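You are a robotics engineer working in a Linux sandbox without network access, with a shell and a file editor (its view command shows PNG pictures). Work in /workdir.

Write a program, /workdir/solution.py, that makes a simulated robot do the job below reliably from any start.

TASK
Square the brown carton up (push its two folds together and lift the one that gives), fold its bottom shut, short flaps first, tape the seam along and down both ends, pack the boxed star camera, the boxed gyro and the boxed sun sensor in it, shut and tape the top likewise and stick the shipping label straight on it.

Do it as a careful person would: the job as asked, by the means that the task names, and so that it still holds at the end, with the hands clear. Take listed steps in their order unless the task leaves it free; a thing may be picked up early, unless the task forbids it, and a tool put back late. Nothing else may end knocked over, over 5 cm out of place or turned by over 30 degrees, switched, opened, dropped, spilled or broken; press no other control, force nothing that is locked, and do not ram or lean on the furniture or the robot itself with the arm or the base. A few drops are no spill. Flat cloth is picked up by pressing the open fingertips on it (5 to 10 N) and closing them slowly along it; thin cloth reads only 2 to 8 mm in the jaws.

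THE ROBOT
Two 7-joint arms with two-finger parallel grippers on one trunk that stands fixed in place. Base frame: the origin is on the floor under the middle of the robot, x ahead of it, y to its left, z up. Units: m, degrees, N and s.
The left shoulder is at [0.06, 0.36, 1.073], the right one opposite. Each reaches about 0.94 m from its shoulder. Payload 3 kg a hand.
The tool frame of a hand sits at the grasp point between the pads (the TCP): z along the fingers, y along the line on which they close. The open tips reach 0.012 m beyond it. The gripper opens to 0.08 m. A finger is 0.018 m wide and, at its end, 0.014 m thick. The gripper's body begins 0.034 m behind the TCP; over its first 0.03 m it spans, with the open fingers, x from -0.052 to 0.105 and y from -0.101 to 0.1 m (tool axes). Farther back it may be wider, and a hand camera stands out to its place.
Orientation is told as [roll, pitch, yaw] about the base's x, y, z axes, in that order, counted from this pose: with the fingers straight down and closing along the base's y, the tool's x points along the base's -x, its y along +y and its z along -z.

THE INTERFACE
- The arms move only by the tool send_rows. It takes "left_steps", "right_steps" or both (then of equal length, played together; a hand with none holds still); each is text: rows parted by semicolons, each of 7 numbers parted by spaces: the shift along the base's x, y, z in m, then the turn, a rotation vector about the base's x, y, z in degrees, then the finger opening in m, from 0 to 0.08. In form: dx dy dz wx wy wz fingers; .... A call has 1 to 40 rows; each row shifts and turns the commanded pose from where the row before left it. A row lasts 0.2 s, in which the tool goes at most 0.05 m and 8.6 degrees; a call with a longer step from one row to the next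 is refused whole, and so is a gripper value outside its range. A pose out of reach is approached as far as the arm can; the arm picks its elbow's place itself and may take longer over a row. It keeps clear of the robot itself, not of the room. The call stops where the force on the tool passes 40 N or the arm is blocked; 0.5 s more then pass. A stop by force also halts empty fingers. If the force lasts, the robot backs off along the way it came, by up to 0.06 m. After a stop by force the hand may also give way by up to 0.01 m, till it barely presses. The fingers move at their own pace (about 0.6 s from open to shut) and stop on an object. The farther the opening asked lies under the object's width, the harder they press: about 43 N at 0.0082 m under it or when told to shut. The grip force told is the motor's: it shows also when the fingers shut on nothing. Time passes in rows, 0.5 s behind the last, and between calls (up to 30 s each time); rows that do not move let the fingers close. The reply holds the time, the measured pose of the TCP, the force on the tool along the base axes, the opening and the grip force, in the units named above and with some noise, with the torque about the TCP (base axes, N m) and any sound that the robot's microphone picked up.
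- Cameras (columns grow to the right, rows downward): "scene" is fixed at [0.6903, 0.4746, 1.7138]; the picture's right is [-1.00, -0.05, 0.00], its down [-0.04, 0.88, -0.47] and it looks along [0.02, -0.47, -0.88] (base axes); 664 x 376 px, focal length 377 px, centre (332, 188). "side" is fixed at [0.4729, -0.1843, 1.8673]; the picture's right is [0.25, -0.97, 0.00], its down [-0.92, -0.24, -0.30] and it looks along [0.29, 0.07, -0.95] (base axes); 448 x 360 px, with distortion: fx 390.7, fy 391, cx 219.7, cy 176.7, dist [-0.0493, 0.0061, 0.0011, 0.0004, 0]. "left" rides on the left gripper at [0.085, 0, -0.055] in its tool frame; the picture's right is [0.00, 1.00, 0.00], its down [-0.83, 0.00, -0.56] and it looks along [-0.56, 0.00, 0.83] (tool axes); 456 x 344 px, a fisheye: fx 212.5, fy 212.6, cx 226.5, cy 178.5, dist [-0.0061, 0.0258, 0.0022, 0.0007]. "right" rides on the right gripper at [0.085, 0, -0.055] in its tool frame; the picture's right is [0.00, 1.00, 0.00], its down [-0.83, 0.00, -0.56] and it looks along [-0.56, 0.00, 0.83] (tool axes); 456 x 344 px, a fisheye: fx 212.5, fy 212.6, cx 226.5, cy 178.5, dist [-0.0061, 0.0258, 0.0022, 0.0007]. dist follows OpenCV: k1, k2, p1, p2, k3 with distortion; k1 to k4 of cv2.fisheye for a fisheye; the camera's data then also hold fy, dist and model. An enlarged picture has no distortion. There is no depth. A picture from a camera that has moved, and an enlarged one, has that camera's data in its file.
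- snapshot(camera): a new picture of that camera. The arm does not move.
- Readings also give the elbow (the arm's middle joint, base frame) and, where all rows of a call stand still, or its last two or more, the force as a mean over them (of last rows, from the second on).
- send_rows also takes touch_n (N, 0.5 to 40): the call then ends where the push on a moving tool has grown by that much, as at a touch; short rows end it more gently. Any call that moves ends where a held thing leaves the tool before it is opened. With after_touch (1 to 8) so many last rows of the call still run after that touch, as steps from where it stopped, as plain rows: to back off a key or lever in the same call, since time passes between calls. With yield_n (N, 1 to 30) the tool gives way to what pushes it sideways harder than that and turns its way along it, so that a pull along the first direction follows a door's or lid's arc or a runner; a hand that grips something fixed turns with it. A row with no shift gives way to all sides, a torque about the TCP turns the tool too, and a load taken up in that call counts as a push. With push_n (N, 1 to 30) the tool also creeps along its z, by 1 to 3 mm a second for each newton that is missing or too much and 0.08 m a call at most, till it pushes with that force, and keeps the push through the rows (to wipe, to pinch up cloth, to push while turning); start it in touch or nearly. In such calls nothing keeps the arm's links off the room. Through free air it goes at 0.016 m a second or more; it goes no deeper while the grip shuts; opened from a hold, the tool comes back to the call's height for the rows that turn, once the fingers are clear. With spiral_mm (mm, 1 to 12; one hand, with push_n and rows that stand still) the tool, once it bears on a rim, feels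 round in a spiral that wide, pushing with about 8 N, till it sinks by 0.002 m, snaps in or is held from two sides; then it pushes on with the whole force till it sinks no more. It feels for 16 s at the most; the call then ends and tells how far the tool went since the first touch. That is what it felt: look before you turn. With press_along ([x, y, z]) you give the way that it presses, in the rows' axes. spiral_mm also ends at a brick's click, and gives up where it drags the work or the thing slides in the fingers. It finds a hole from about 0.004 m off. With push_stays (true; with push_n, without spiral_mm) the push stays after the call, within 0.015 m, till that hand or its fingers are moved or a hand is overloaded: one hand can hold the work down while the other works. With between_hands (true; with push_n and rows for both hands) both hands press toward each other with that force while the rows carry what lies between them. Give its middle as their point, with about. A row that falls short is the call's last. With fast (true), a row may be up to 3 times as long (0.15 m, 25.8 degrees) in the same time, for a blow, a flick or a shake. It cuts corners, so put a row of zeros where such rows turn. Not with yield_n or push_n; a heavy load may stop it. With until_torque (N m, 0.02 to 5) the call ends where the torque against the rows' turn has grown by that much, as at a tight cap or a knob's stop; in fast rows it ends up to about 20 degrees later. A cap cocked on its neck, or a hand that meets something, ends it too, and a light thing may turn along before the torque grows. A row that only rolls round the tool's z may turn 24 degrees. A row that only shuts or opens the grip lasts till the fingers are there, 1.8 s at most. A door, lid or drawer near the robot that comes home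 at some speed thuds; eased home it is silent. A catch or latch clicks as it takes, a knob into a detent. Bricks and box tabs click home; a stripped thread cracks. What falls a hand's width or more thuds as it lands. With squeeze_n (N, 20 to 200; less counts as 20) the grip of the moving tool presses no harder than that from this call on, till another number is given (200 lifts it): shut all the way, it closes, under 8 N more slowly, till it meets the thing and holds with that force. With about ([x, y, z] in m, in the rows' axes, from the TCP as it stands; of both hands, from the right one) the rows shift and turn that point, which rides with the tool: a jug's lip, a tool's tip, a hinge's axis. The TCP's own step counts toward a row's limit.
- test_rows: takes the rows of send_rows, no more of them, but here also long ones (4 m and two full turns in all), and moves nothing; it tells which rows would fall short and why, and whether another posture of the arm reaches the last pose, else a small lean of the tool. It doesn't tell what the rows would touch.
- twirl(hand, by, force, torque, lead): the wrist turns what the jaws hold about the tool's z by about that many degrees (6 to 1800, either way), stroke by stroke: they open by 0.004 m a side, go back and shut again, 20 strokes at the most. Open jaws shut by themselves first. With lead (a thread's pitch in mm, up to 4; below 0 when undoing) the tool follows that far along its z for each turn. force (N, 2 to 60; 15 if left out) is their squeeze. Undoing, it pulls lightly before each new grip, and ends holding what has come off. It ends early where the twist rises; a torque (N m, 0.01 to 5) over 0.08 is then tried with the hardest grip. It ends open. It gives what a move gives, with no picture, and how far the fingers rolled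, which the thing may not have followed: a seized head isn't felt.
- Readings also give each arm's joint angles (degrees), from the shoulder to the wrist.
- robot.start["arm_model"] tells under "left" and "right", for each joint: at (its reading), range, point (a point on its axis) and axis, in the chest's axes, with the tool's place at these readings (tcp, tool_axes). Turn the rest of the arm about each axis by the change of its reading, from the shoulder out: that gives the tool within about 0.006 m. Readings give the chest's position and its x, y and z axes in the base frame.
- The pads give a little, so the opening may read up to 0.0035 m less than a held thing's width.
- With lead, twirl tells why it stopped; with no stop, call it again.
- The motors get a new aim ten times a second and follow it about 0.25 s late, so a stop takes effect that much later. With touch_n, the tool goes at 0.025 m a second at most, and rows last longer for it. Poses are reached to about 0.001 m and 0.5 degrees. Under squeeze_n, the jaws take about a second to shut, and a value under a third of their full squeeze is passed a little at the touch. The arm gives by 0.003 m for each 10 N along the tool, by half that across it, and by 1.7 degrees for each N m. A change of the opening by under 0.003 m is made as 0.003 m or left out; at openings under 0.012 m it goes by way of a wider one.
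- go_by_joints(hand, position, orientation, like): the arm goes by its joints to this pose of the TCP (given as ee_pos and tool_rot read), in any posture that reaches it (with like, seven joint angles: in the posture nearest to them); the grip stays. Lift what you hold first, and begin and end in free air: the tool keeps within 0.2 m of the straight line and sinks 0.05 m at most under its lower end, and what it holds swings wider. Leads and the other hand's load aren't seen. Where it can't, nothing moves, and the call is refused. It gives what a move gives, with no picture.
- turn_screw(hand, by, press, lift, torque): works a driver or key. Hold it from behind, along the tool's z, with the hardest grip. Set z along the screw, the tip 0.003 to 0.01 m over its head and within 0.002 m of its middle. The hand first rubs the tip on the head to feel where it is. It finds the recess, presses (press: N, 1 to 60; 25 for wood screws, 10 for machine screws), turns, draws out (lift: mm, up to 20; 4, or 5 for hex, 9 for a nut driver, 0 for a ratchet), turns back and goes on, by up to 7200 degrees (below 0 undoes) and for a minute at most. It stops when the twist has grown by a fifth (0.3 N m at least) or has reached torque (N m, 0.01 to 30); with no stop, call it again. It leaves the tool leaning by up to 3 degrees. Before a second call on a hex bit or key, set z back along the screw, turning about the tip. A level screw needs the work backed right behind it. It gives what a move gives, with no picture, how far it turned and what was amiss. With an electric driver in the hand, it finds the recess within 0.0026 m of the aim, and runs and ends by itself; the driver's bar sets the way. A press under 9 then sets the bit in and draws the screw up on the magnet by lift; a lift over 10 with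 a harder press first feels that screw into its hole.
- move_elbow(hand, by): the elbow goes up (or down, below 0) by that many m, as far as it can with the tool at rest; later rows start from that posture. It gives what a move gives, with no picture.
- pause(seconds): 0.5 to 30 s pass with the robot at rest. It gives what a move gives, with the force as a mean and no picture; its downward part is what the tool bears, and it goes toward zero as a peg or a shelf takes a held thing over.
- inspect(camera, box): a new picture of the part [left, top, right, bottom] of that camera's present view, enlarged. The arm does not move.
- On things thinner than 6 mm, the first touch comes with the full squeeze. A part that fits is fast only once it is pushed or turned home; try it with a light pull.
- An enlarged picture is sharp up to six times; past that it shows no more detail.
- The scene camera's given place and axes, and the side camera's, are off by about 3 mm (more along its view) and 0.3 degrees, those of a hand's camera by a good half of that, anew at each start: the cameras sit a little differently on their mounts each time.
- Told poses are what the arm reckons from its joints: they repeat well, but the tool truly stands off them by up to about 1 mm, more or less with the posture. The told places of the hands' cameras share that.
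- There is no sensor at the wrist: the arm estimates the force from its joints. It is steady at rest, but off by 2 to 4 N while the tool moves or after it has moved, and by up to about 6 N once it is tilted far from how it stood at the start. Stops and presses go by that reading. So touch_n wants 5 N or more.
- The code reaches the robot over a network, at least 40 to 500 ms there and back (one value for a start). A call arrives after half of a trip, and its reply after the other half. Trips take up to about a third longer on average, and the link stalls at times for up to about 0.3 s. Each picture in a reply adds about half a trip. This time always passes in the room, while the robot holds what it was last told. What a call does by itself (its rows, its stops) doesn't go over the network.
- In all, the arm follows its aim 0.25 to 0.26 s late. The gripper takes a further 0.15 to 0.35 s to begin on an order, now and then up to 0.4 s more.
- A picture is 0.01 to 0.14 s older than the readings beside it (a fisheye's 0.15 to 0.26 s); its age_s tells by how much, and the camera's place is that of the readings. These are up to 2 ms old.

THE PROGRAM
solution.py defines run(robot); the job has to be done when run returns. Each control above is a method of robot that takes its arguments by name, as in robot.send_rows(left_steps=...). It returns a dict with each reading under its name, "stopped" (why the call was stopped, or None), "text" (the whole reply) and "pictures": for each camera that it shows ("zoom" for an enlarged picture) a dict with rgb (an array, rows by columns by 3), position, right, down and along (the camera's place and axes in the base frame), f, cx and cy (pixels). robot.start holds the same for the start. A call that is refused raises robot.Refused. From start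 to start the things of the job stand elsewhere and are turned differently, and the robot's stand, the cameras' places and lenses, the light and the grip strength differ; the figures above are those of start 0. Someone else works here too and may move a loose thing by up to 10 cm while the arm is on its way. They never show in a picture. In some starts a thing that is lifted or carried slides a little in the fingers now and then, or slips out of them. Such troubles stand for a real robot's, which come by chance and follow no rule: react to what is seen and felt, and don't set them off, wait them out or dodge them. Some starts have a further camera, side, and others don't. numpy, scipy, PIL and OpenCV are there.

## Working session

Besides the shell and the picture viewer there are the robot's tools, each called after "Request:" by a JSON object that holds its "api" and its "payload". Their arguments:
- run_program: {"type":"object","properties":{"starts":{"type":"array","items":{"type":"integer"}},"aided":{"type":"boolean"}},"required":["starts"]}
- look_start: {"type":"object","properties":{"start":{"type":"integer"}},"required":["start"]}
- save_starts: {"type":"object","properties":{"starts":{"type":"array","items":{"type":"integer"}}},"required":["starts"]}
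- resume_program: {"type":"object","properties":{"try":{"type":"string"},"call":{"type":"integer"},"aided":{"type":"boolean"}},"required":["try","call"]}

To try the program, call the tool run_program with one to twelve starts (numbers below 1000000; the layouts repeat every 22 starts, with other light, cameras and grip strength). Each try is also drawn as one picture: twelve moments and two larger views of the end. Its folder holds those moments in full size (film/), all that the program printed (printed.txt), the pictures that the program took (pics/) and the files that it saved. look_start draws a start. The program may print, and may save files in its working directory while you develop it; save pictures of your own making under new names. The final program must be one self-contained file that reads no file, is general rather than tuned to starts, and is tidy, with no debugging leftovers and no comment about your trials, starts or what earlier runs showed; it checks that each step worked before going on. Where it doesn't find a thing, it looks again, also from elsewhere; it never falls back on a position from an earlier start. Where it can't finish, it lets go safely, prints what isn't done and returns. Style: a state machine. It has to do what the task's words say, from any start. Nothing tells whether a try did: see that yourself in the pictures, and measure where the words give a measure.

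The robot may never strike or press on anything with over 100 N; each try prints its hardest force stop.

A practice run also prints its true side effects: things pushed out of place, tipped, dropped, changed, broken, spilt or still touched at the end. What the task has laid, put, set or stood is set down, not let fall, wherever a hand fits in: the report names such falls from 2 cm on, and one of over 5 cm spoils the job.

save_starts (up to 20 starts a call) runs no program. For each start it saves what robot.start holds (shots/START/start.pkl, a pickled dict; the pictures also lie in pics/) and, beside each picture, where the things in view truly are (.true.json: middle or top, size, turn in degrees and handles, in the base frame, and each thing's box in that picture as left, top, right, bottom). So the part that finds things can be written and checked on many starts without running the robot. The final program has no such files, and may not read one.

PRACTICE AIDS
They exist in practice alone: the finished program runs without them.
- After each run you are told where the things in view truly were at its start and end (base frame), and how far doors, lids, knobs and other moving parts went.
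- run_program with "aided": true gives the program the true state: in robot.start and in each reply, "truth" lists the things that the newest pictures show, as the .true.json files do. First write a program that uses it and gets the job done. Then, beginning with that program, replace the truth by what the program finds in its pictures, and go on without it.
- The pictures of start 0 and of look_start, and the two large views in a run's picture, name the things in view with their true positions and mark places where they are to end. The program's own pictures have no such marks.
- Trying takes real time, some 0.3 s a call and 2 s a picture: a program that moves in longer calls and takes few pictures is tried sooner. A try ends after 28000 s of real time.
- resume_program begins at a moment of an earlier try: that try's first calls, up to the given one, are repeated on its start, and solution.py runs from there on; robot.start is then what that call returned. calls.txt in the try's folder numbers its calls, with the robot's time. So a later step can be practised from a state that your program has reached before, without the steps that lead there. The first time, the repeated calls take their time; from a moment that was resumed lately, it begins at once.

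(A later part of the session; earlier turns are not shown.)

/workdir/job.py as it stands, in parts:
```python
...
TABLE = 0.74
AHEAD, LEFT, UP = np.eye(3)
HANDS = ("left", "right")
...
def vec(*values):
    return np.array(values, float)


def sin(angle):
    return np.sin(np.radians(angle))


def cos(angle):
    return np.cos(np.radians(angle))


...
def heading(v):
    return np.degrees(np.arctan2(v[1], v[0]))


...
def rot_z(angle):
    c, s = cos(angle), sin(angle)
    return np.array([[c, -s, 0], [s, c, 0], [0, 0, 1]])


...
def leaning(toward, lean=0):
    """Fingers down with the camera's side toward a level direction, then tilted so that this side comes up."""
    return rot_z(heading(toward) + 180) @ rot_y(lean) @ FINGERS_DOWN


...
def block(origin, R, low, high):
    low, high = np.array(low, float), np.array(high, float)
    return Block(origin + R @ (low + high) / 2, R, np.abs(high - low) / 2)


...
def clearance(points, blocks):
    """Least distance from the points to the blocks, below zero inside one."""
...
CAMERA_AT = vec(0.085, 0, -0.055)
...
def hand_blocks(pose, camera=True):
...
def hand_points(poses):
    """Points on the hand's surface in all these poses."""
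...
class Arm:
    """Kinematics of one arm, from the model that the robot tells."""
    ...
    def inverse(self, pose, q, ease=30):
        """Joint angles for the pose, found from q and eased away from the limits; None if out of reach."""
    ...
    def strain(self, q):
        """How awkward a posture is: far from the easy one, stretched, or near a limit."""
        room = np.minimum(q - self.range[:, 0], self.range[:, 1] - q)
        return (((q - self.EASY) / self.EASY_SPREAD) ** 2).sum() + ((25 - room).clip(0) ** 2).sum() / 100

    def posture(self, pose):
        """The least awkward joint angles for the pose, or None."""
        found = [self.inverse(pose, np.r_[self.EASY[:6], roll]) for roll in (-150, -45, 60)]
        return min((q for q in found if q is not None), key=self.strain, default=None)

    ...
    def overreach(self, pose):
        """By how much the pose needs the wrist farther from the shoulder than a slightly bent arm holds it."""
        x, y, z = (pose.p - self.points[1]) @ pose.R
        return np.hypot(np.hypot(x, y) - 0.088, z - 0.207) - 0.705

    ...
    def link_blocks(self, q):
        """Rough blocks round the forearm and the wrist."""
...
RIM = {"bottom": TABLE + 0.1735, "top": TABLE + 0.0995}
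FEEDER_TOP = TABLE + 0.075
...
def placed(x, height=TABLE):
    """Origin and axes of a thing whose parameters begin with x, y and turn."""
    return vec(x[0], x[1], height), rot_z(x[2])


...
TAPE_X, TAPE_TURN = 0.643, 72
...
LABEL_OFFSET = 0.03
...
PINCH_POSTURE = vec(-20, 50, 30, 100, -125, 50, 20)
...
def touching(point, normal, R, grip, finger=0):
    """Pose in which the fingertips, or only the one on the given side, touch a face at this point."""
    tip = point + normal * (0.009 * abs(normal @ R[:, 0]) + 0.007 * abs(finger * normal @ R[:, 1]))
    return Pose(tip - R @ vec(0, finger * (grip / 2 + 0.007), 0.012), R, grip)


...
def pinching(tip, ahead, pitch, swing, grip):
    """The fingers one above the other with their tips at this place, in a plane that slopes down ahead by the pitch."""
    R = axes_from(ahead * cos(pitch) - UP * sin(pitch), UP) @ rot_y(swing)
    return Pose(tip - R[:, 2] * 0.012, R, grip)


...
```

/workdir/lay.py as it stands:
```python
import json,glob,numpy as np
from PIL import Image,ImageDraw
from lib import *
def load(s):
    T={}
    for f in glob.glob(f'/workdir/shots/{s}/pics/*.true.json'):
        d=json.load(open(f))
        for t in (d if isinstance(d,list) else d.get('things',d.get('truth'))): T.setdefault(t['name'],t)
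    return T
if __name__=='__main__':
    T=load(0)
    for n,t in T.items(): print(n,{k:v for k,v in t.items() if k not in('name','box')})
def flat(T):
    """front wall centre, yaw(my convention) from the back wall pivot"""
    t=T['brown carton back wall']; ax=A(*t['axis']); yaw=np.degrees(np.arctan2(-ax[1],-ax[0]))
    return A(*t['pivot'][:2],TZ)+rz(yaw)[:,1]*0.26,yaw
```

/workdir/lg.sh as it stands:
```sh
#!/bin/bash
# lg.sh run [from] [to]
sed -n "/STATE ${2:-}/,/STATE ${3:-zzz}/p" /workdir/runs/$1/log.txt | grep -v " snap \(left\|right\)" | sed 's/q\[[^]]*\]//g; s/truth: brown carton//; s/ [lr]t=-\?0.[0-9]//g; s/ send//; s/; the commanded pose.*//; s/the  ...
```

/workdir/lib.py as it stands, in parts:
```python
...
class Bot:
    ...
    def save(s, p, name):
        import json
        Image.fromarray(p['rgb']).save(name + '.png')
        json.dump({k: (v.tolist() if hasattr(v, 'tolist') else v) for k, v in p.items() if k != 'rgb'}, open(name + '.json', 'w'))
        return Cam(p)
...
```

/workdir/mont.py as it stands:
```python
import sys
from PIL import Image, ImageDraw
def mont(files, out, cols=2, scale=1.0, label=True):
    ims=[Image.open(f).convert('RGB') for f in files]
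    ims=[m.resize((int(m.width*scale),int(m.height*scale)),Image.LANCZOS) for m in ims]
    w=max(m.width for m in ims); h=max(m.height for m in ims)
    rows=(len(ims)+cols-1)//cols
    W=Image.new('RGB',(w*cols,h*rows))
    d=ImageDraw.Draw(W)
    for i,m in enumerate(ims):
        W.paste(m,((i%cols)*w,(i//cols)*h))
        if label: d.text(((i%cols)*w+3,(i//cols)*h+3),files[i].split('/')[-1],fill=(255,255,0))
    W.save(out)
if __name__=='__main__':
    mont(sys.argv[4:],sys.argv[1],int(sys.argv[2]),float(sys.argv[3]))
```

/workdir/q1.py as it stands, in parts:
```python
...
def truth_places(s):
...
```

```bash
cd /workdir && W=260 ./lg.sh 048_start0 stick_label zzz | head -40; grep "^\s*\[50[0-9] " runs/048_start0/log.txt | cut -c1-200
```

```text
STATE stick_label call 500 t=959 wall=1804
 [501 963s] travel:1174 | R [ 0.6398 -0.1076 0.94 ] F[-1 0 -2] g0.0236 
 [502 966s] stick_label:1756 | L [0.6327 0.0075 0.9647] F[-1 2 1] g0.0004 
 [0.627, -0.104, 0.792] y162.0 t90 shipping label [0.67, -0.001, 0.923] y-108.0 t50 ft=90.3 bt=90.4 lt=90.7 lw=87.5 fb=90.0 lb=89.7 bb=90.0
 [503 970s] stick_label:1757 | L [0.6134 0.0136 0.8764] F[2 1 4] g0.0004 
 [0.627, -0.104, 0.792] y162.0 t90 shipping label [0.662, 0.001, 0.86] y-108.0 t5 bt=90.4 ft=90.3 lt=90.7 bb=90.0 fb=90.0 lb=89.7 lw=87.5
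 [504 972s] stick_label:1758 | R [ 0.6715 -0.0248 0.8958] F[ -2 -22 15] g0.0236 
 [0.629, -0.095, 0.792] y161.0 t90 shipping label [0.666, 0.01, 0.859] y-108.0 t0 bt=90.4 ft=90.3 lt=90.7 lw=87.5 bb=90.0 fb=90.0 lb=89.7
 [505 974s] stick_label:1759 | R [ 0.6745 -0.0292 0.8779] F[0 1 0] g0.0236 
 TEXT stopped in row 6 (right hand): passed its limit at 45 N (the readings are from after the stop) (hand on the other arm)
 [0.627, -0.095, 0.792] y160.0 t90 shipping label [0.665, 0.009, 0.858] y-109.0 t1 bt=90.4 ft=90.3 lt=90.7 lw=87.5 bb=90.0 lb=89.7 fb=90.0
stick_label: stopped in row 6 (right hand): passed its limit at 45 N (the readings are from after the stop) (hand on the other arm)
STATE recover call 505 t=974 wall=1840
 [506 976s] free_hands:1789 | R [ 0.6751 -0.0305 0.8783] F[ 1 -1 1] g0.0386 
 [507 978s] free_hands:1789 | L [0.6155 0.0237 0.895 ] F[-1 0 2] g0.0004 | R [ 0.6722 -0.0445 0.9156] F[ 0 1 -4] g0.0386 
 [508 980s] free_hands:1789 | L [0.6155 0.0242 1.0686] F[ 0 -1 1] g0.0004 | R [ 0.6717 -0.0448 1.0699] F[-1 1 -2] g0.0386 
 [509 986s] look_from:1178 | L [0.5606 0.1883 1.1392] F[ 0 -1 -1] g0.0004 | R [ 0.5598 -0.2404 1.1397] F[1 0 1] g0.08 
 find top: [ 0.6473 -0.0146 70.375 6.3125 90. 90. 111. 89.625 ] fits [(0.96, 0.92)] [0.627, -0.093, 0.792] y161.0 t90 brown carton inside [0.652, -0.021, 0.748] y161.0 tNone rt=93.2 bt=90.4 ft=90.3 lt=90.7 lw=87.5 bb=90.0 fb=90.0
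 [512 990s] look_from:1178 | L [0.6706 0.2706 1.0989] F[2 0 1] g0.0004 | R [ 0.6697 -0.2197 1.1006] F[ 2 -3 -1] g0.08 
 find tape gun: [ 0.764 -0.3472 -4.875 ] fits [(0.4, 0.51), (0.92, 0.83)] truth: red tape gun [0.76, -0.347, 0.769] y-6.0 t0
STATE stick_label call 514 t=990 wall=1885
 [515 995s] travel:1174 | R [ 0.6383 -0.0953 0.9391] F[-2 2 -1] g0.0239 
 [516 999s] stick_label:1756 | L [0.6356 0.0182 0.9637] F[1 0 3] g0.0004 
 [0.627, -0.093, 0.792] y161.0 t90 shipping label [0.674, 0.008, 0.922] y-110.0 t49 ft=90.3 bt=90.4 lt=90.7 rt=93.2 lw=87.5 fb=90.0 lb=89.7 bb=90.0
 [517 1003s] stick_label:1757 | L [0.6161 0.0251 0.8755] F[ 0 -2 3] g0.0004 
 [0.627, -0.093, 0.792] y161.0 t90 shipping label [0.665, 0.011, 0.86] y-110.0 t3 bt=90.4 rt=93.2 ft=90.3 lt=90.7 bb=90.0 fb=90.0 lb=89.7 lw=87.5
 [518 1005s] stick_label:1758 | R [ 0.6719 -0.0132 0.896 ] F[ -4 -23 15] g0.0239 
 [0.629, -0.084, 0.793] y160.0 t90 shipping label [0.668, 0.019, 0.859] y-111.0 t0 bt=90.3 rt=93.2 ft=90.2 lt=90.7 bb=90.0 lw=87.5 fb=90.0 lb=89.7
 [519 1007s] stick_label:1759 | R [ 0.6746 -0.0148 0.886 ] F[-1 -1 -1] g0.0239 
 TEXT stopped in row 4 (right hand): passed its limit at 40 N (the readings are from after the stop) (hand on the other arm)
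 [0.627, -0.085, 0.792] y160.0 t90 shipping label [0.667, 0.018, 0.858] y-111.0 t0 bt=90.4 rt=93.2 ft=90.2 lt=90.7 lw=87.5 bb=90.0 lb=89.7 fb=90.0
stick_label: stopped in row 4 (right hand): passed its limit at 40 N (the readings are from after the stop) (hand on the other arm)
STATE recover call 519 t=1007 wall=1920
 [520 1009s] free_hands:1789 | R [ 0.6748 -0.0162 0.8864] F[-1 2 -1] g0.039 
 [521 1011s] free_hands:1789 | L [0.6185 0.0345 0.8963] F[ 0 -1 -1] g0.0004 | R [ 0.6717 -0.0306 0.9236] F[ 0 3 -2] g0.039 
 [522 1013s] free_hands:1789 | L [0.6183 0.0352 1.0695] F[-3 0 1] g0.0004 | R [ 0.6713 -0.0311 1.0697] F[-1 0 -2] g0.039 
 [523 1019s] look_from:1178 | L [0.561 0.1995 1.1398] F[ 1 -1 0] g0.0004 | R [ 0.561 -0.229 1.1402] F[ 1 1 -1] g0.08 
 find top: [ 0.6363 -0.0006 72.375 1.1875 90. 90. 111. 85.3125] fits [(0.96, 0.92)] [0.613, -0.078, 0.792] y161.0 t90 brown carton inside [0.639, -0.005, 0.748] y161.0 tNone bt=90.3 rt=93.1 ft=90.2 lt=90.6 lw=87.5 bb=90.0 fb=90.0
 [526 1023s] look_from:1178 | L [0.6704 0.2697 1.1 ] F[1 1 0] g0.0004 | R [ 0.6704 -0.2203 1.0993] F[ 2 -1 0] g0.08 
 find tape gun: [ 0.7642 -0.3465 -4.6875] fits [(0.4, 0.46), (0.92, 0.83)] truth: red tape gun [0.76, -0.347, 0.769] y-6.0 t0
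 [500 959s] take_label:1739 send | L [0.7075 0.2675 0.8979] F[ 0 -1 1] g0.0004 q[ -1 27 15 116 -98 41 31]
 [501 963s] travel:1174 send | R [ 0.6398 -0.1076 0.94 ] F[-1 0 -2] g0.0236 q[-24 26 47 122 66 24 63]
 [502 966s] stick_label:1756 send | L [0.6327 0.0075 0.9647] F[-1 2 1] g0.0004 q[ 7 22 27 116 -108 27 20]
 [503 970s] stick_label:1757 send | L [0.6134 0.0136 0.8764] F[2 1 4] g0.0004 q[ 8 30 25 116 -103 27 15]
 [504 972s] stick_label:1758 send | R [ 0.6715 -0.0248 0.8958] F[ -2 -22 15] g0.0236 q[ -9 39 39 108 58 21 71]
 [505 974s] stick_label:1759 send | R [ 0.6745 -0.0292 0.8779] F[0 1 0] g0.0236 q[ -8 41 37 107 56 23 74]
 [506 976s] free_hands:1789 send | R [ 0.6751 -0.0305 0.8783] F[ 1 -1 1] g0.0386 q[ -8 41 37 107 56 22 74]
 [507 978s] free_hands:1789 send | L [0.6155 0.0237 0.895 ] F[-1 0 2] g0.0004 q[ 7 27 25 117 -104 26 15] | R [ 0.6722 -0.0445 0.9156] F[ 0 1 -4] g0.0386 q[-10 35 37 110 57 25 76]
 [508 980s] free_hands:1789 send | L [0.6155 0.0242 1.0686] F[ 0 -1 1] g0.0004 q[ 2 8 30 121 -67 24 -18] | R [ 0.6717 -0.0448 1.0699] F[-1 1 -2] g0.0386 q[-10 18 35 109 51 38 92]
 [509 986s] look_from:1178 send | L [0.5606 0.1883 1.1392] F[ 0 -1 -1] g0.0004 q[ -4 -9 20 120 12 64 -58] | R [ 0.5598 -0.2404 1.1397] F[1 0 1] g0.08 q[-28 -13 35 121 18 67 -68]
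```

```bash
cd /workdir && grep -n "label" dev.py | head -30; ls runs/048_start0 runs/048_start0/film
```

```text
runs/048_start0:
calls.txt
devjob_copy.txt
film
film.png
log.txt
pics
printed.txt
solution.py
state_0.pkl
state_106.pkl
state_123.pkl
state_154.pkl
state_161.pkl
state_168.pkl
state_17.pkl
state_175.pkl
state_178.pkl
state_185.pkl
state_188.pkl
state_196.pkl
state_212.pkl
state_222.pkl
state_235.pkl
state_251.pkl
state_264.pkl
state_280.pkl
state_293.pkl
state_3.pkl
state_309.pkl
state_31.pkl
state_322.pkl
state_338.pkl
state_351.pkl
state_367.pkl
state_386.pkl
state_407.pkl
state_417.pkl
state_425.pkl
state_435.pkl
state_44.pkl
state_443.pkl
state_474.pkl
state_481.pkl
state_490.pkl
state_500.pkl
state_505.pkl
state_514.pkl
state_519.pkl
state_528.pkl
state_533.pkl
state_542.pkl
state_547.pkl
state_55.pkl
state_556.pkl
state_560.pkl
state_570.pkl
state_579.pkl
state_588.pkl
state_59.pkl
state_597.pkl
state_66.pkl
state_69.pkl
state_77.pkl
state_87.pkl
state_95.pkl

runs/048_start0/film:
00_0s.png
01_33s.png
02_85s.png
03_125s.png
04_195s.png
05_276s.png
06_423s.png
07_579s.png
08_716s.png
09_841s.png
10_1038s.png
11_1178s.png
```

```bash
cd /workdir && cat > t30.py <<'EOF'
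from job import *
import pickle
start=pickle.load(open('shots/0/start.pkl','rb'))
arms={h:Arm(start,h) for h in HANDS}
top,M=placed(vec(TAPE_X,-0.03,72),RIM['top']+0.006)
ahead, across = -M[:, 1], M[:, 0]
middle = top + across * LABEL_OFFSET
far_end = middle + ahead * 0.057
def laying(swing,slope, pitch, up=0.0, grip=0.0, back=0.0):
    crease = far_end + (UP * sin(slope) - ahead * cos(slope)) * 0.0755 + UP * up
    return pinching(crease + (UP * sin(pitch) - ahead * cos(pitch)) * (0.024 + back), ahead, pitch, swing, grip)
for swing in (0,10,20,30,48):
    L=laying(swing,3,48)
    print('swing',swing,L.p.round(3),L.R[:,2].round(2),'cam',(L.p+L.R@CAMERA_AT).round(3))
    for along in (0.019,0.035):
      for turn in (0,20,40,-20):
        row=[]
        for lean in (30,40,50,60,65):
            R=leaning(rot_z(turn)@across,lean)
            P=[touching(middle+ahead*along+UP*up,UP,R,0.024) for up in (-0.006,0.03)]
            c=clearance(hand_points(P),hand_blocks(L))
            q=arms['right'].posture(P[0])
            row.append(f"{c*1000:4.0f}/{arms['right'].strain(q) if q is not None else 99:4.1f}")
        print('  ',along,turn,*row)
EOF
python3 t30.py; grep -n "swing" runs/048_start0/log.txt | head -3; python3 -c "
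import pickle,devjob
n,j=pickle.load(open('runs/048_start0/state_500.pkl','rb'));print(j.swing,j.carton)"
```

```text
swing 0 [0.612 0.012 0.876] [ 0.64 -0.21 -0.74] cam [0.603 0.104 0.917]
   0.019 0  -20/ 1.4  -14/ 1.5  -14/ 1.8  -10/ 2.1  -12/ 2.1
   0.019 20   -5/ 1.0   -4/ 1.0   -7/ 1.2   -3/ 1.3    0/ 1.4
   0.019 40   -9/ 0.8   -7/ 0.8  -12/ 1.0   -1/ 1.1    4/ 1.2
   0.019 -20  -22/ 2.3  -22/ 2.4  -20/ 3.1  -19/ 3.4  -14/ 3.5
   0.035 0  -16/ 1.4  -12/ 1.5   -4/ 1.8   -3/ 2.0   -3/ 2.1
   0.035 20    2/ 1.0    4/ 1.0    2/ 1.2   10/ 1.3   14/ 1.4
   0.035 40   -6/ 0.8   -3/ 0.9   -2/ 1.0   12/ 1.2   19/ 1.3
   0.035 -20  -21/ 2.3  -21/ 2.2  -19/ 3.0  -17/ 3.3  -14/ 3.4
swing 10 [0.611 0.01  0.876] [ 0.68 -0.04 -0.73] cam [0.59  0.094 0.927]
   0.019 0  -22/ 1.4  -20/ 1.5  -15/ 1.8  -13/ 2.1  -13/ 2.1
   0.019 20  -12/ 1.0   -6/ 1.0   -2/ 1.2   -3/ 1.3    0/ 1.4
   0.019 40   -3/ 0.8   -7/ 0.8   -5/ 1.0   -1/ 1.1    4/ 1.2
   0.019 -20  -22/ 2.3  -22/ 2.4  -21/ 3.1  -21/ 3.4  -22/ 3.5
   0.035 0  -20/ 1.4  -16/ 1.5  -14/ 1.8   -8/ 2.0   -8/ 2.1
   0.035 20   -6/ 1.0    2/ 1.0    5/ 1.2    9/ 1.3   10/ 1.4
   0.035 40    1/ 0.8    2/ 0.9    0/ 1.0   12/ 1.2   18/ 1.3
   0.035 -20  -20/ 2.3  -22/ 2.2  -20/ 3.0  -21/ 3.3  -18/ 3.4
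swing 20 [0.611 0.008 0.876] [ 0.7   0.13 -0.7 ] cam [0.579 0.082 0.936]
   0.019 0  -22/ 1.4  -22/ 1.5  -21/ 1.8  -16/ 2.1  -12/ 2.1
   0.019 20  -19/ 1.0  -11/ 1.0   -9/ 1.2   -6/ 1.3   -3/ 1.4
   0.019 40   -9/ 0.8   -3/ 0.8   -1/ 1.0   -1/ 1.1    4/ 1.2
   0.019 -20  -22/ 2.3  -21/ 2.4  -22/ 3.1  -22/ 3.4  -22/ 3.5
   0.035 0  -22/ 1.4  -20/ 1.5  -18/ 1.8  -15/ 2.0  -13/ 2.1
   0.035 20  -18/ 1.0   -6/ 1.0    1/ 1.2    3/ 1.3    2/ 1.4
   0.035 40   -2/ 0.8    5/ 0.9    4/ 1.0   12/ 1.2   17/ 1.3
   0.035 -20  -20/ 2.3  -20/ 2.2  -22/ 3.0  -21/ 3.3  -22/ 3.4
swing 30 [0.611 0.006 0.875] [ 0.71  0.3  -0.64] cam [0.568 0.068 0.942]
   0.019 0  -22/ 1.4  -22/ 1.5  -21/ 1.8  -22/ 2.1  -21/ 2.1
   0.019 20  -21/ 1.0  -19/ 1.0  -15/ 1.2  -12/ 1.3  -10/ 1.4
   0.019 40  -15/ 0.8   -7/ 0.8    1/ 1.0   -1/ 1.1    4/ 1.2
   0.019 -20  -22/ 2.3  -22/ 2.4  -22/ 3.1  -22/ 3.4  -21/ 3.5
   0.035 0  -22/ 1.4  -20/ 1.5  -21/ 1.8  -21/ 2.0  -19/ 2.1
   0.035 20  -22/ 1.0  -21/ 1.0   -9/ 1.2   -5/ 1.3   -1/ 1.4
   0.035 40  -10/ 0.8    1/ 0.9   10/ 1.0   13/ 1.2   17/ 1.3
   0.035 -20  -22/ 2.3  -22/ 2.2  -21/ 3.0  -21/ 3.3  -22/ 3.4
swing 48 [0.612 0.002 0.873] [ 0.66  0.57 -0.5 ] cam [0.553 0.038 0.948]
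   0.019 0  -22/ 1.4  -22/ 1.5  -22/ 1.8  -21/ 2.1  -22/ 2.1
   0.019 20  -22/ 1.0  -22/ 1.0  -20/ 1.2  -21/ 1.3  -22/ 1.4
   0.019 40  -22/ 0.8  -21/ 0.8  -19/ 1.0  -10/ 1.1   -6/ 1.2
   0.019 -20  -22/ 2.3  -22/ 2.4  -23/ 3.1  -22/ 3.4  -22/ 3.5
   0.035 0  -22/ 1.4  -22/ 1.5  -21/ 1.8  -21/ 2.0  -22/ 2.1
   0.035 20  -21/ 1.0  -22/ 1.0  -21/ 1.2  -22/ 1.3  -17/ 1.4
   0.035 40  -22/ 0.8  -18/ 0.9  -11/ 1.0   -2/ 1.2    1/ 1.3
   0.035 -20  -22/ 2.3  -22/ 2.2  -22/ 3.0  -22/ 3.3  -19/ 3.4
9.070262212067176 [  0.6458  -0.027   72.375    5.8438  90.      90.     111.      89.625 ]
```

View /workdir/runs/048_start0/film/10_1038s.png

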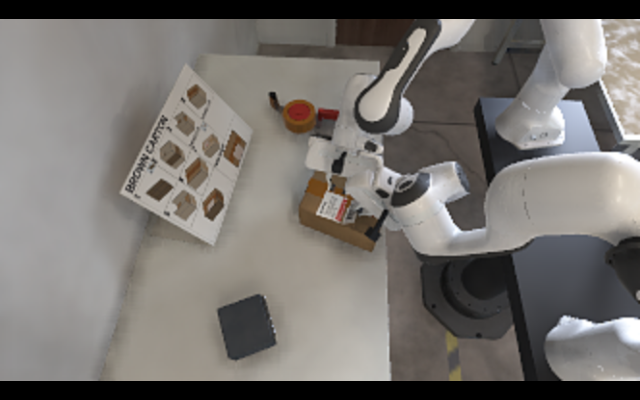

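```bash
cd /workdir && cat pt.py | head -30; cat q1.py | head -30; cat > t31.py <<'EOF'
from job import *
import pickle,json
from q1 import truth_places
start=pickle.load(open('shots/0/start.pkl','rb'))
arms={h:Arm(start,h) for h in HANDS}
sw=[]
for s in range(22):
    P=truth_places(s)
    P=P[0] if isinstance(P,tuple) else P
    label,M=placed(P['label feeder'],FEEDER_TOP)
    sw.append((s,P['label feeder'].round(2).tolist(),round(35 - heading(M[:,0]) + heading(label - arms["left"].points[1]))))
for x in sw: print(x)
EOF
python3 t31.py
```

```text
"""offline perception helpers"""
import json,pickle,time,sys
import job; from job import *
from PIL import Image
np.set_printoptions(precision=4,suppress=True,linewidth=200)
def data(path):
    p=json.load(open(path+'.json')); p['rgb']=np.array(Image.open(path+'.png').convert('RGB')); return p
def pose_of(L,h): return Pose(np.array(L[h+'_ee_pos']),Rotation.from_euler('xyz',L[h+'_tool_rot'],degrees=True).as_matrix()@FINGERS_DOWN,L[h+'_grip_width'])
def overlay(pic,parts,k=2,im=None,col=(255,0,255)):
    if im is None: im=cv2.resize(pic.rgb.clip(0,255).astype(np.uint8),None,fx=k,fy=k,interpolation=cv2.INTER_CUBIC)
    for c,P in parts:
        from scipy.spatial import ConvexHull
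        Q=np.vstack([P[i]*(1-t)+P[j]*t for i in range(len(P)) for j in range(i) for t in (0,.25,.5,.75,1)]) if len(P)<=8 else P
        uv=((pic.project(Q)+0.5)*k-0.5); h=cv2.convexHull(np.rint(uv*16).astype(np.int32))
        cv2.polylines(im,[h],True,col,1,cv2.LINE_AA,shift=4)
    return im
from pt import *
import lay,os
def truth_places(s):
    T={}
    for k in sorted(map(int,os.listdir('shots'))):
        if k%22==s%22: T={**lay.load(k),**T}
    P={}
    if 'red tape gun' in T: t=T['red tape gun']; P['gun']=vec(*t['centre'][:2],t['yaw'])
    else: P['gun']={17:vec(0.866,-0.455,-10),21:vec(0.802,-0.221,13)}[s%22]
    t=T['shipping label']; P['feeder']=vec(*t['centre'][:2],t['yaw']+90)
    for n in BOXES: t=T['boxed '+n]; P[n]=vec(*t['centre'][:2],t['yaw'],TABLE)
    p,y=lay.flat(T); P['lying']=vec(*p[:2],y,2)
    return P
if __name__=='__main__':
  low=lambda p:p[p[:,2]<TABLE+0.11]
  x0=vec(WORK_X,0,0,2)
  st=[squaring_step(x0,0,0,BESIDE_FOLDS)]+squaring_steps(x0,0,0,SQUARING)
  tp=tipping('lying',vec(WORK_X,0,0,85),0); st+=[tipping_step(tp,sh,g) for sh in (0,1) for g in (0,0.02)]
  A=low(hand_points([q[h] for q in st for h in HANDS]))
  tp=tipping('on end',vec(WORK_X+0.01,0,0),0); st=[tipping_step(tp,sh,g) for sh in (0,1) for g in (0,0.02)]
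  tp=tipping('bottom',vec(TAPE_X,0,72),0); st+=[tipping_step(tp,sh,g) for sh in (1,) for g in (0,0.02)]
  B=low(hand_points([q[h] for q in st for h in HANDS]))
  print(len(A),len(B),A.min(0),A.max(0),B.min(0),B.max(0))
  for s in range(22):
    P=truth_places(s); x=P['lying']; fixed=feeder_blocks(P['feeder'])
    out=[]
    for al in (-0.06,0,0.06):
        q=squaring_step(x,0,al,BESIDE_FOLDS._replace(left_tilt=-25,right_tilt=25))
        out.append([round(clearance(hand_points([q[h]]),fixed+gun_blocks(P['gun']))*1000) for h in HANDS])
    print(s,P['feeder'].round(2),P['gun'].round(2),out,'|',[round(clearance(A+LEFT*y,fixed)*1000) for y in np.arange(-0.12,0.05,0.04)],[round(clearance(B+LEFT*y,fixed)*1000) for y in np.arange(-0.08,0.05,0.04)])Traceback (most recent call last):
  File "/workdir/t31.py", line 10, in <module>
    label,M=placed(P['label feeder'],FEEDER_TOP)
                   ~^^^^^^^^^^^^^^^^
KeyError: 'label feeder'
```

```bash
cd /workdir && sed -i "s/'label feeder'/'feeder'/g" t31.py && python3 t31.py | tr '\n' ' '; cat > t32.py <<'EOF'
from job import *
import pickle
start=pickle.load(open('shots/0/start.pkl','rb'))
arms={h:Arm(start,h) for h in HANDS}
X=vec(TAPE_X,-0.03,72,0,90,90,90,90)
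top,M=placed(X,RIM['top']+0.006)
ahead, across = -M[:, 1], M[:, 0]
middle = top + across * LABEL_OFFSET
far_end = middle + ahead * 0.057
carton=[block(*placed(X),(-0.079,-0.114,0),(0.079,0.114,0.1))]
def laying(swing,slope, pitch, up=0.0, grip=0.0, back=0.0):
    crease = far_end + (UP * sin(slope) - ahead * cos(slope)) * 0.0755 + UP * up
    return pinching(crease + (UP * sin(pitch) - ahead * cos(pitch)) * (0.024 + back), ahead, pitch, swing, grip)
cands=[]
for along,off,turn,lean,g in itertools.product((0.035,),(0,-0.015,0.015),range(-180,180,15),range(-45,71,10),(0.0,0.024)):
    R=leaning(rot_z(turn)@across,lean)
    P=[touching(middle+ahead*along+across*off+UP*up,UP,R,g) for up in (0,0.03)]
    pts=hand_points(P)
    far=pts[np.linalg.norm(pts-P[0].p,axis=1)>0.04]
    if clearance(far,carton)<0.012 or arms['right'].overreach(P[0])>-0.01: continue
    cands.append(((along,off,turn,lean,g),P,pts))
print(len(cands))
for swing in (-20,0,15,30,40,48):
    L=laying(swing,3,48); ql=arms['left'].inverse(L,PINCH_POSTURE,ease=0)
    B=hand_blocks(L)+hand_blocks(laying(swing,3,48,0,0.02,0.02))+arms['left'].link_blocks(ql)
    res=sorted(((clearance(pts,B),k,P) for k,P,pts in cands),key=lambda r:-r[0])
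    print('swing',swing,ql.round())
    n=0
    for c,k,P in res:
        q=arms['right'].posture(P[0])
        if q is None or arms['right'].strain(q)>4: continue
        print('   ',round(c*1000),k,round(arms['right'].strain(q),1),q.round()); n+=1
        if n>5: break
EOF
python3 t32.py
```

```text
(0, [0.84, 0.33, 24.0], 9) (1, [0.78, 0.42, -2.0], 42) (2, [0.9, 0.39, 26.0], 11) (3, [0.86, 0.44, 15.0], 26) (4, [0.69, 0.42, 5.0], 35) (5, [0.71, 0.38, 12.0], 25) (6, [0.79, 0.43, 0.0], 40) (7, [0.85, 0.46, -20.0], 62) (8, [0.85, 0.46, -22.0], 64) (9, [0.82, 0.44, 5.0], 36) (10, [0.92, 0.43, -22.0], 62) (11, [0.79, 0.43, 0.0], 40) (12, [0.87, 0.45, 22.0], 19) (13, [0.83, 0.41, -17.0], 56) (14, [0.76, 0.29, 8.0], 21) (15, [0.84, 0.42, 14.0], 25) (16, [0.85, 0.44, 3.0], 38) (17, [0.91, 0.2, -12.0], 36) (18, [0.92, 0.41, -10.0], 48) (19, [0.83, 0.33, -32.0], 65) (20, [0.67, 0.45, 9.0], 34) (21, [0.71, 0.43, -16.0], 57) 976
swing -20 [ -20.   47.   46.  108. -132.    4.   20.]
    23 (0.035, -0.015, -105, -35, 0.0) 1.5 [  12.   59.   14.   59.   16.   84. -130.]
    23 (0.035, -0.015, -105, -35, 0.024) 1.5 [  12.   59.   14.   59.   16.   84. -130.]
    19 (0.035, 0, -120, -35, 0.0) 1.1 [  11.   54.   15.   70.   21.   71. -120.]
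    19 (0.035, 0, -120, -35, 0.024) 1.1 [  11.   54.   15.   70.   21.   71. -120.]
    19 (0.035, -0.015, -120, -35, 0.0) 1.0 [  10.   52.   15.   73.   22.   71. -122.]
    19 (0.035, -0.015, -120, -35, 0.024) 1.0 [  10.   52.   15.   73.   22.   71. -122.]
swing 0 [ -15.   40.   47.  116. -115.   27.   13.]
    17 (0.035, -0.015, -105, -35, 0.0) 1.5 [  12.   59.   14.   59.   16.   84. -130.]
    17 (0.035, -0.015, -105, -35, 0.024) 1.5 [  12.   59.   14.   59.   16.   84. -130.]
    14 (0.035, -0.015, -120, -35, 0.0) 1.0 [  10.   52.   15.   73.   22.   71. -122.]
    14 (0.035, -0.015, -120, -35, 0.024) 1.0 [  10.   52.   15.   73.   22.   71. -122.]
    14 (0.035, 0, -120, -35, 0.0) 1.1 [  11.   54.   15.   70.   21.   71. -120.]
    14 (0.035, 0, -120, -35, 0.024) 1.1 [  11.   54.   15.   70.   21.   71. -120.]
swing 15 [  -8.   38.   47.  116. -106.   46.   10.]
    12 (0.035, 0, -120, -35, 0.0) 1.1 [  11.   54.   15.   70.   21.   71. -120.]
    12 (0.035, 0, -120, -35, 0.024) 1.1 [  11.   54.   15.   70.   21.   71. -120.]
    10 (0.035, -0.015, -105, -35, 0.0) 1.5 [  12.   59.   14.   59.   16.   84. -130.]
    10 (0.035, -0.015, -105, -35, 0.024) 1.5 [  12.   59.   14.   59.   16.   84. -130.]
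    9 (0.035, -0.015, -120, -35, 0.0) 1.0 [  10.   52.   15.   73.   22.   71. -122.]
    9 (0.035, -0.015, -120, -35, 0.024) 1.0 [  10.   52.   15.   73.   22.   71. -122.]
swing 30 [ -0.  41.  46. 112. -99.  65.   9.]
    6 (0.035, -0.015, -105, -35, 0.0) 1.5 [  12.   59.   14.   59.   16.   84. -130.]
    6 (0.035, -0.015, -105, -35, 0.024) 1.5 [  12.   59.   14.   59.   16.   84. -130.]
    5 (0.035, 0, -105, -25, 0.0) 1.2 [  15.   55.   14.   66.   10.   74. -127.]
    5 (0.035, 0, -105, -25, 0.024) 1.2 [  15.   55.   14.   66.   10.   74. -127.]
    4 (0.035, 0.015, -105, -25, 0.0) 1.3 [  16.   58.   14.   61.   10.   76. -126.]
    4 (0.035, 0.015, -105, -25, 0.024) 1.3 [  16.   58.   14.   61.   10.   76. -126.]
swing 40 [  6.  44.  45. 107. -96.  78.   8.]
    0 (0.035, -0.015, -90, -25, 0.0) 1.4 [  16.   57.   13.   61.    6.   81. -139.]
    0 (0.035, -0.015, -90, -25, 0.024) 1.4 [  16.   57.   13.   61.    6.   81. -139.]
    0 (0.035, 0.015, -90, -15, 0.0) 1.2 [  19.   55.   13.   65.    0.   71. -135.]
    0 (0.035, 0.015, -90, -15, 0.024) 1.2 [  19.   55.   13.   65.    0.   71. -135.]
    -1 (0.035, -0.015, -105, -35, 0.0) 1.5 [  12.   59.   14.   59.   16.   84. -130.]
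    -1 (0.035, -0.015, -105, -35, 0.024) 1.5 [  12.   59.   14.   59.   16.   84. -130.]
swing 48 [ 11.  48.  43. 101. -94.  87.   8.]
    2 (0.035, 0.015, -75, -15, 0.0) 1.5 [  20.   57.   13.   60.   -3.   76. -147.]
    2 (0.035, 0.015, -75, -15, 0.024) 1.5 [  20.   57.   13.   60.   -3.   76. -147.]
    0 (0.035, -0.015, -90, -25, 0.0) 1.4 [  16.   57.   13.   61.    6.   81. -139.]
    0 (0.035, -0.015, -90, -25, 0.024) 1.4 [  16.   57.   13.   61.    6.   81. -139.]
    0 (0.035, 0, -75, -15, 0.0) 1.3 [  19.   54.   13.   66.   -3.   74. -148.]
    0 (0.035, 0, -75, -15, 0.024) 1.3 [  19.   54.   13.   66.   -3.   74. -148.]
```

```bash
cd /workdir && cat > t33.py <<'EOF'
from job import *
import pickle,sys
start=pickle.load(open('shots/0/start.pkl','rb'))
arms={h:Arm(start,h) for h in HANDS}
X=vec(TAPE_X,-0.03,72,0,90,90,90,90)
top,M=placed(X,RIM['top']+0.006)
ahead, across = -M[:, 1], M[:, 0]
carton=[block(*placed(X),(-0.079,-0.114,0),(0.079,0.114,0.1055))]
for shift,pitch,OFF in ((0,48,0.03),(0.02,36,0.0),(0.03,30,0.0),(0.04,24,0.0),(0.04,24,0.025)):
  middle = top + across * OFF - ahead*shift
  far_end = middle + ahead * 0.057
  def laying(swing,slope, pitch, up=0.0, grip=0.0, back=0.0):
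    crease = far_end + (UP * sin(slope) - ahead * cos(slope)) * 0.0755 + UP * up
    return pinching(crease + (UP * sin(pitch) - ahead * cos(pitch)) * (0.024 + back), ahead, pitch, swing, grip)
  cands=[]
  for along,off,turn,lean,g in itertools.product((0.035,),(0,),range(-180,180,15),range(-45,71,10),(0.024,)):
    R=leaning(rot_z(turn)@across,lean)
    P=[touching(middle+ahead*along+across*off+UP*up,UP,R,g) for up in (0,0.03)]
    pts=hand_points(P)
    far=pts[np.linalg.norm(pts-P[0].p,axis=1)>0.04]
    if clearance(far,carton)<0.008 or arms['right'].overreach(P[0])>-0.01: continue
    q=arms['right'].posture(P[0])
    if q is None or arms['right'].strain(q)>4: continue
    cands.append(((turn,lean),P,pts))
  print('shift',shift,'pitch',pitch,'off',OFF,len(cands))
  tab=[]
  for swing in (5,15,30,40,48):
    L=laying(swing,3,pitch); ql=arms['left'].inverse(L,PINCH_POSTURE,ease=0)
    if ql is None: print('no left',swing); continue
    B=hand_blocks(L)+hand_blocks(laying(swing,3,pitch,0,0.02,0.02))+arms['left'].link_blocks(ql)
    pl=hand_points([laying(swing,3,pitch,0,0.02)]); pl=pl[np.linalg.norm(pl-L.p,axis=1)>0.04]
    res=[clearance(pts,B) for k,P,pts in cands]; tab.append(res)
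    o=np.argsort(res)[::-1][:4]
    print('  swing',swing,ql.round(),'carton',round(clearance(pl,carton)*1000),'table',round((pl[:,2].min()-TABLE)*1000),[(round(res[i]*1000),cands[i][0]) for i in o])
  w=np.min(tab,0); print('  all',[(round(w[i]*1000),cands[i][0]) for i in np.argsort(w)[::-1][:5]])
EOF
python3 t33.py; python3 -c "
from PIL import Image
im=Image.open('start0/pics/000_side.png');print(im.size)"; ls v | head -30
```

```text
shift 0 pitch 48 off 0.03 155
  swing 5 [ -13.   39.   47.  116. -112.   33.   12.] carton 9 table 92 [(13, (-120, -35)), (5, (-105, -25)), (4, (-120, -25)), (3, (30, 45))]
  swing 15 [  -8.   38.   47.  116. -106.   46.   10.] carton 5 table 87 [(12, (-120, -35)), (4, (-105, -25)), (4, (45, 45)), (-2, (-120, -25))]
  swing 30 [ -0.  41.  46. 112. -99.  65.   9.] carton -3 table 80 [(5, (-105, -25)), (4, (60, 45)), (-3, (-60, -15)), (-3, (-90, -15))]
  swing 40 [  6.  44.  45. 107. -96.  78.   8.] carton -9 table 74 [(-2, (-75, -15)), (-3, (-60, -15)), (-3, (-90, -15)), (-4, (-45, -15))]
  swing 48 [ 11.  48.  43. 101. -94.  87.   8.] carton -14 table 69 [(0, (-75, -15)), (-2, (-60, -15)), (-3, (-45, -15)), (-4, (-90, -15))]
  all [(-4, (-90, -15)), (-5, (-75, -15)), (-6, (-60, -15)), (-13, (-75, -5)), (-14, (-90, -5))]
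shift 0.02 pitch 36 off 0.0 181
  swing 5 [  -9.   37.   48.  122. -131.   43.   34.] carton 7 table 67 [(42, (-90, -35)), (32, (-90, -25)), (31, (-75, -25)), (29, (-105, -25))]
  swing 15 [  -5.   38.   48.  122. -121.   54.   30.] carton 5 table 64 [(39, (-90, -35)), (29, (-90, -25)), (28, (-75, -25)), (26, (-105, -25))]
  swing 30 [   3.   41.   47.  117. -110.   72.   25.] carton -4 table 57 [(36, (-90, -35)), (23, (-90, -25)), (22, (-75, -25)), (19, (-60, -25))]
  swing 40 [   9.   45.   46.  111. -104.   84.   24.] carton -10 table 53 [(32, (-90, -35)), (19, (-75, -25)), (19, (-90, -25)), (17, (75, 45))]
  swing 48 [  14.   49.   44.  105. -100.   93.   22.] carton -16 table 49 [(28, (-90, -35)), (19, (-75, -25)), (16, (-90, -25)), (15, (-60, -25))]
  all [(28, (-90, -35)), (19, (-75, -25)), (16, (-90, -25)), (15, (-60, -25)), (12, (75, 45))]
shift 0.03 pitch 30 off 0.0 185
  swing 5 [  -8.   36.   48.  126. -139.   49.   43.] carton 2 table 55 [(42, (-75, -25)), (42, (-90, -25)), (39, (-105, -25)), (28, (-75, -15))]
  swing 15 [  -4.   37.   47.  125. -128.   60.   38.] carton 0 table 52 [(38, (-90, -25)), (38, (-75, -25)), (34, (-105, -25)), (25, (-60, -25))]
  swing 30 [   4.   41.   47.  120. -115.   76.   33.] carton -4 table 47 [(31, (-90, -25)), (31, (-75, -25)), (27, (-60, -25)), (26, (75, 45))]
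  swing 40 [  10.   45.   46.  114. -108.   87.   31.] carton -7 table 43 [(28, (-75, -25)), (26, (-90, -25)), (25, (75, 45)), (25, (-60, -25))]
  swing 48 [  14.   49.   45.  108. -104.   95.   29.] carton -9 table 40 [(26, (-75, -25)), (23, (-90, -25)), (22, (-60, -25)), (21, (-45, -25))]
  all [(26, (-75, -25)), (23, (-90, -25)), (22, (-60, -25)), (17, (75, 45)), (13, (-75, -15))]
shift 0.04 pitch 24 off 0.0 184
  swing 5 [  -7.   35.   47.  130. -145.   57.   50.] carton 11 table 44 [(50, (-75, -25)), (49, (-90, -25)), (44, (-105, -25)), (38, (75, 45))]
  swing 15 [  -2.   37.   47.  128. -133.   66.   45.] carton 9 table 42 [(46, (-90, -25)), (46, (-75, -25)), (38, (-105, -25)), (38, (75, 45))]
  swing 30 [   5.   41.   46.  123. -119.   81.   40.] carton 3 table 37 [(39, (-75, -25)), (39, (-90, -25)), (37, (75, 45)), (32, (-60, -25))]
  swing 40 [  10.   46.   46.  117. -112.   91.   38.] carton -2 table 34 [(36, (-75, -25)), (34, (-90, -25)), (33, (-60, -25)), (30, (75, 45))]
  swing 48 [  15.   49.   45.  110. -107.   99.   36.] carton -8 table 31 [(33, (-75, -25)), (29, (-60, -25)), (27, (-45, -25)), (26, (-90, -25))]
  all [(33, (-75, -25)), (29, (-60, -25)), (26, (-90, -25)), (19, (-75, -15)), (18, (90, 35))]
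shift 0.04 pitch 24 off 0.025 170
  swing 5 [  -9.   34.   47.  131. -147.   55.   52.] carton 11 table 44 [(50, (-75, -25)), (49, (-90, -25)), (43, (-105, -25)), (38, (75, 45))]
  swing 15 [  -5.   35.   46.  130. -135.   64.   46.] carton 9 table 42 [(46, (-75, -25)), (46, (-90, -25)), (38, (75, 45)), (37, (-105, -25))]
  swing 30 [   3.   40.   46.  125. -120.   79.   41.] carton 3 table 37 [(40, (-75, -25)), (39, (-90, -25)), (37, (75, 45)), (33, (-60, -25))]
  swing 40 [   8.   44.   45.  119. -113.   89.   39.] carton -2 table 34 [(36, (-75, -25)), (34, (-90, -25)), (33, (-60, -25)), (29, (75, 45))]
  swing 48 [  12.   47.   44.  114. -107.   97.   37.] carton -8 table 31 [(33, (-75, -25)), (30, (-60, -25)), (25, (-90, -25)), (19, (-75, -15))]
  all [(33, (-75, -25)), (30, (-60, -25)), (25, (-90, -25)), (19, (-75, -15)), (18, (90, 35))]
(448, 360)
a.png
b.png
m0.png
m1.png
m2.png
m3.png
```

```bash
cd /workdir && find runs -name "*zoom*.png" | head -20; cat runs/048_start0/printed.txt | tail -30 | cut -c1-400
```

```text
runs/015_start0/pics/029_zoom.png
runs/015_start0/pics/031_zoom.png
runs/023_start0/pics/075_zoom.png
runs/023_start0/pics/080_zoom.png
runs/023_start0/pics/086_zoom.png
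runs/027_start0/pics/134_zoom.png
runs/026_start0/pics/142_zoom.png
runs/026_start0/pics/140_zoom.png
runs/017_start0/pics/023_zoom.png
runs/017_start0/pics/014_zoom.png
runs/008_start0/pics/011_zoom.png
runs/008_start0/pics/022_zoom.png
runs/008_start0/pics/009_zoom.png
runs/008_start0/pics/014_zoom.png
runs/008_start0/pics/017_zoom.png
runs/008_start0/pics/019_zoom.png
runs/035_start0/pics/302_zoom.png
runs/035_start0/pics/290_zoom.png
runs/035_start0/pics/307_zoom.png
runs/035_start0/pics/306_zoom.png
last state recover t=1177
tape: the tape gun has slid in the fingers
pack: stopped in row 1 (left hand): the arm was blocked (forearm on something outside); the commanded pose is now the measured one
pack: stopped in row 1 (left hand): the arm was blocked (forearm on something outside); the commanded pose is now the measured one
pack: stopped in row 1 (left hand): the arm was blocked (forearm on something outside); the commanded pose is now the measured one
pack: stopped in row 1 (left hand): the arm was blocked (forearm
```

```bash
cd /workdir && python3 -c "
from PIL import Image
a=Image.open('runs/048_start0/film/10_1038s.png').crop((110,55,270,255)).rotate(-62,expand=True,resample=Image.BICUBIC)
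a=a.resize((a.width*3,a.height*3),Image.LANCZOS);a.save('v/a.png');print(a.size)"; ls runs/008_start0/pics/*zoom.png
```

```text
(756, 708)
runs/008_start0/pics/009_zoom.png
runs/008_start0/pics/011_zoom.png
runs/008_start0/pics/014_zoom.png
runs/008_start0/pics/017_zoom.png
runs/008_start0/pics/019_zoom.png
runs/008_start0/pics/022_zoom.png
```

View /workdir/v/a.png

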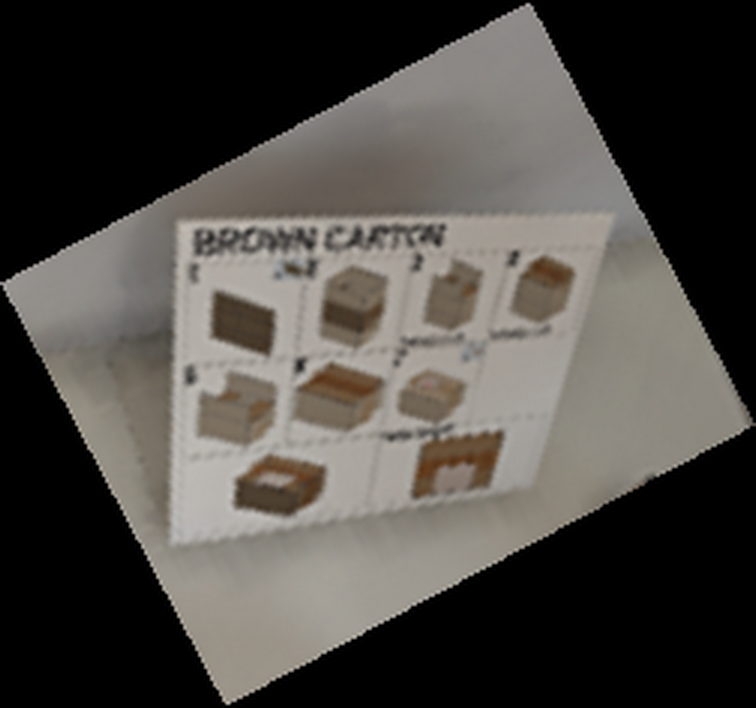

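```bash
cd /workdir && python3 mont.py v/a.png 3 0.6 runs/008_start0/pics/*zoom.png
```

```text
(no output)
```

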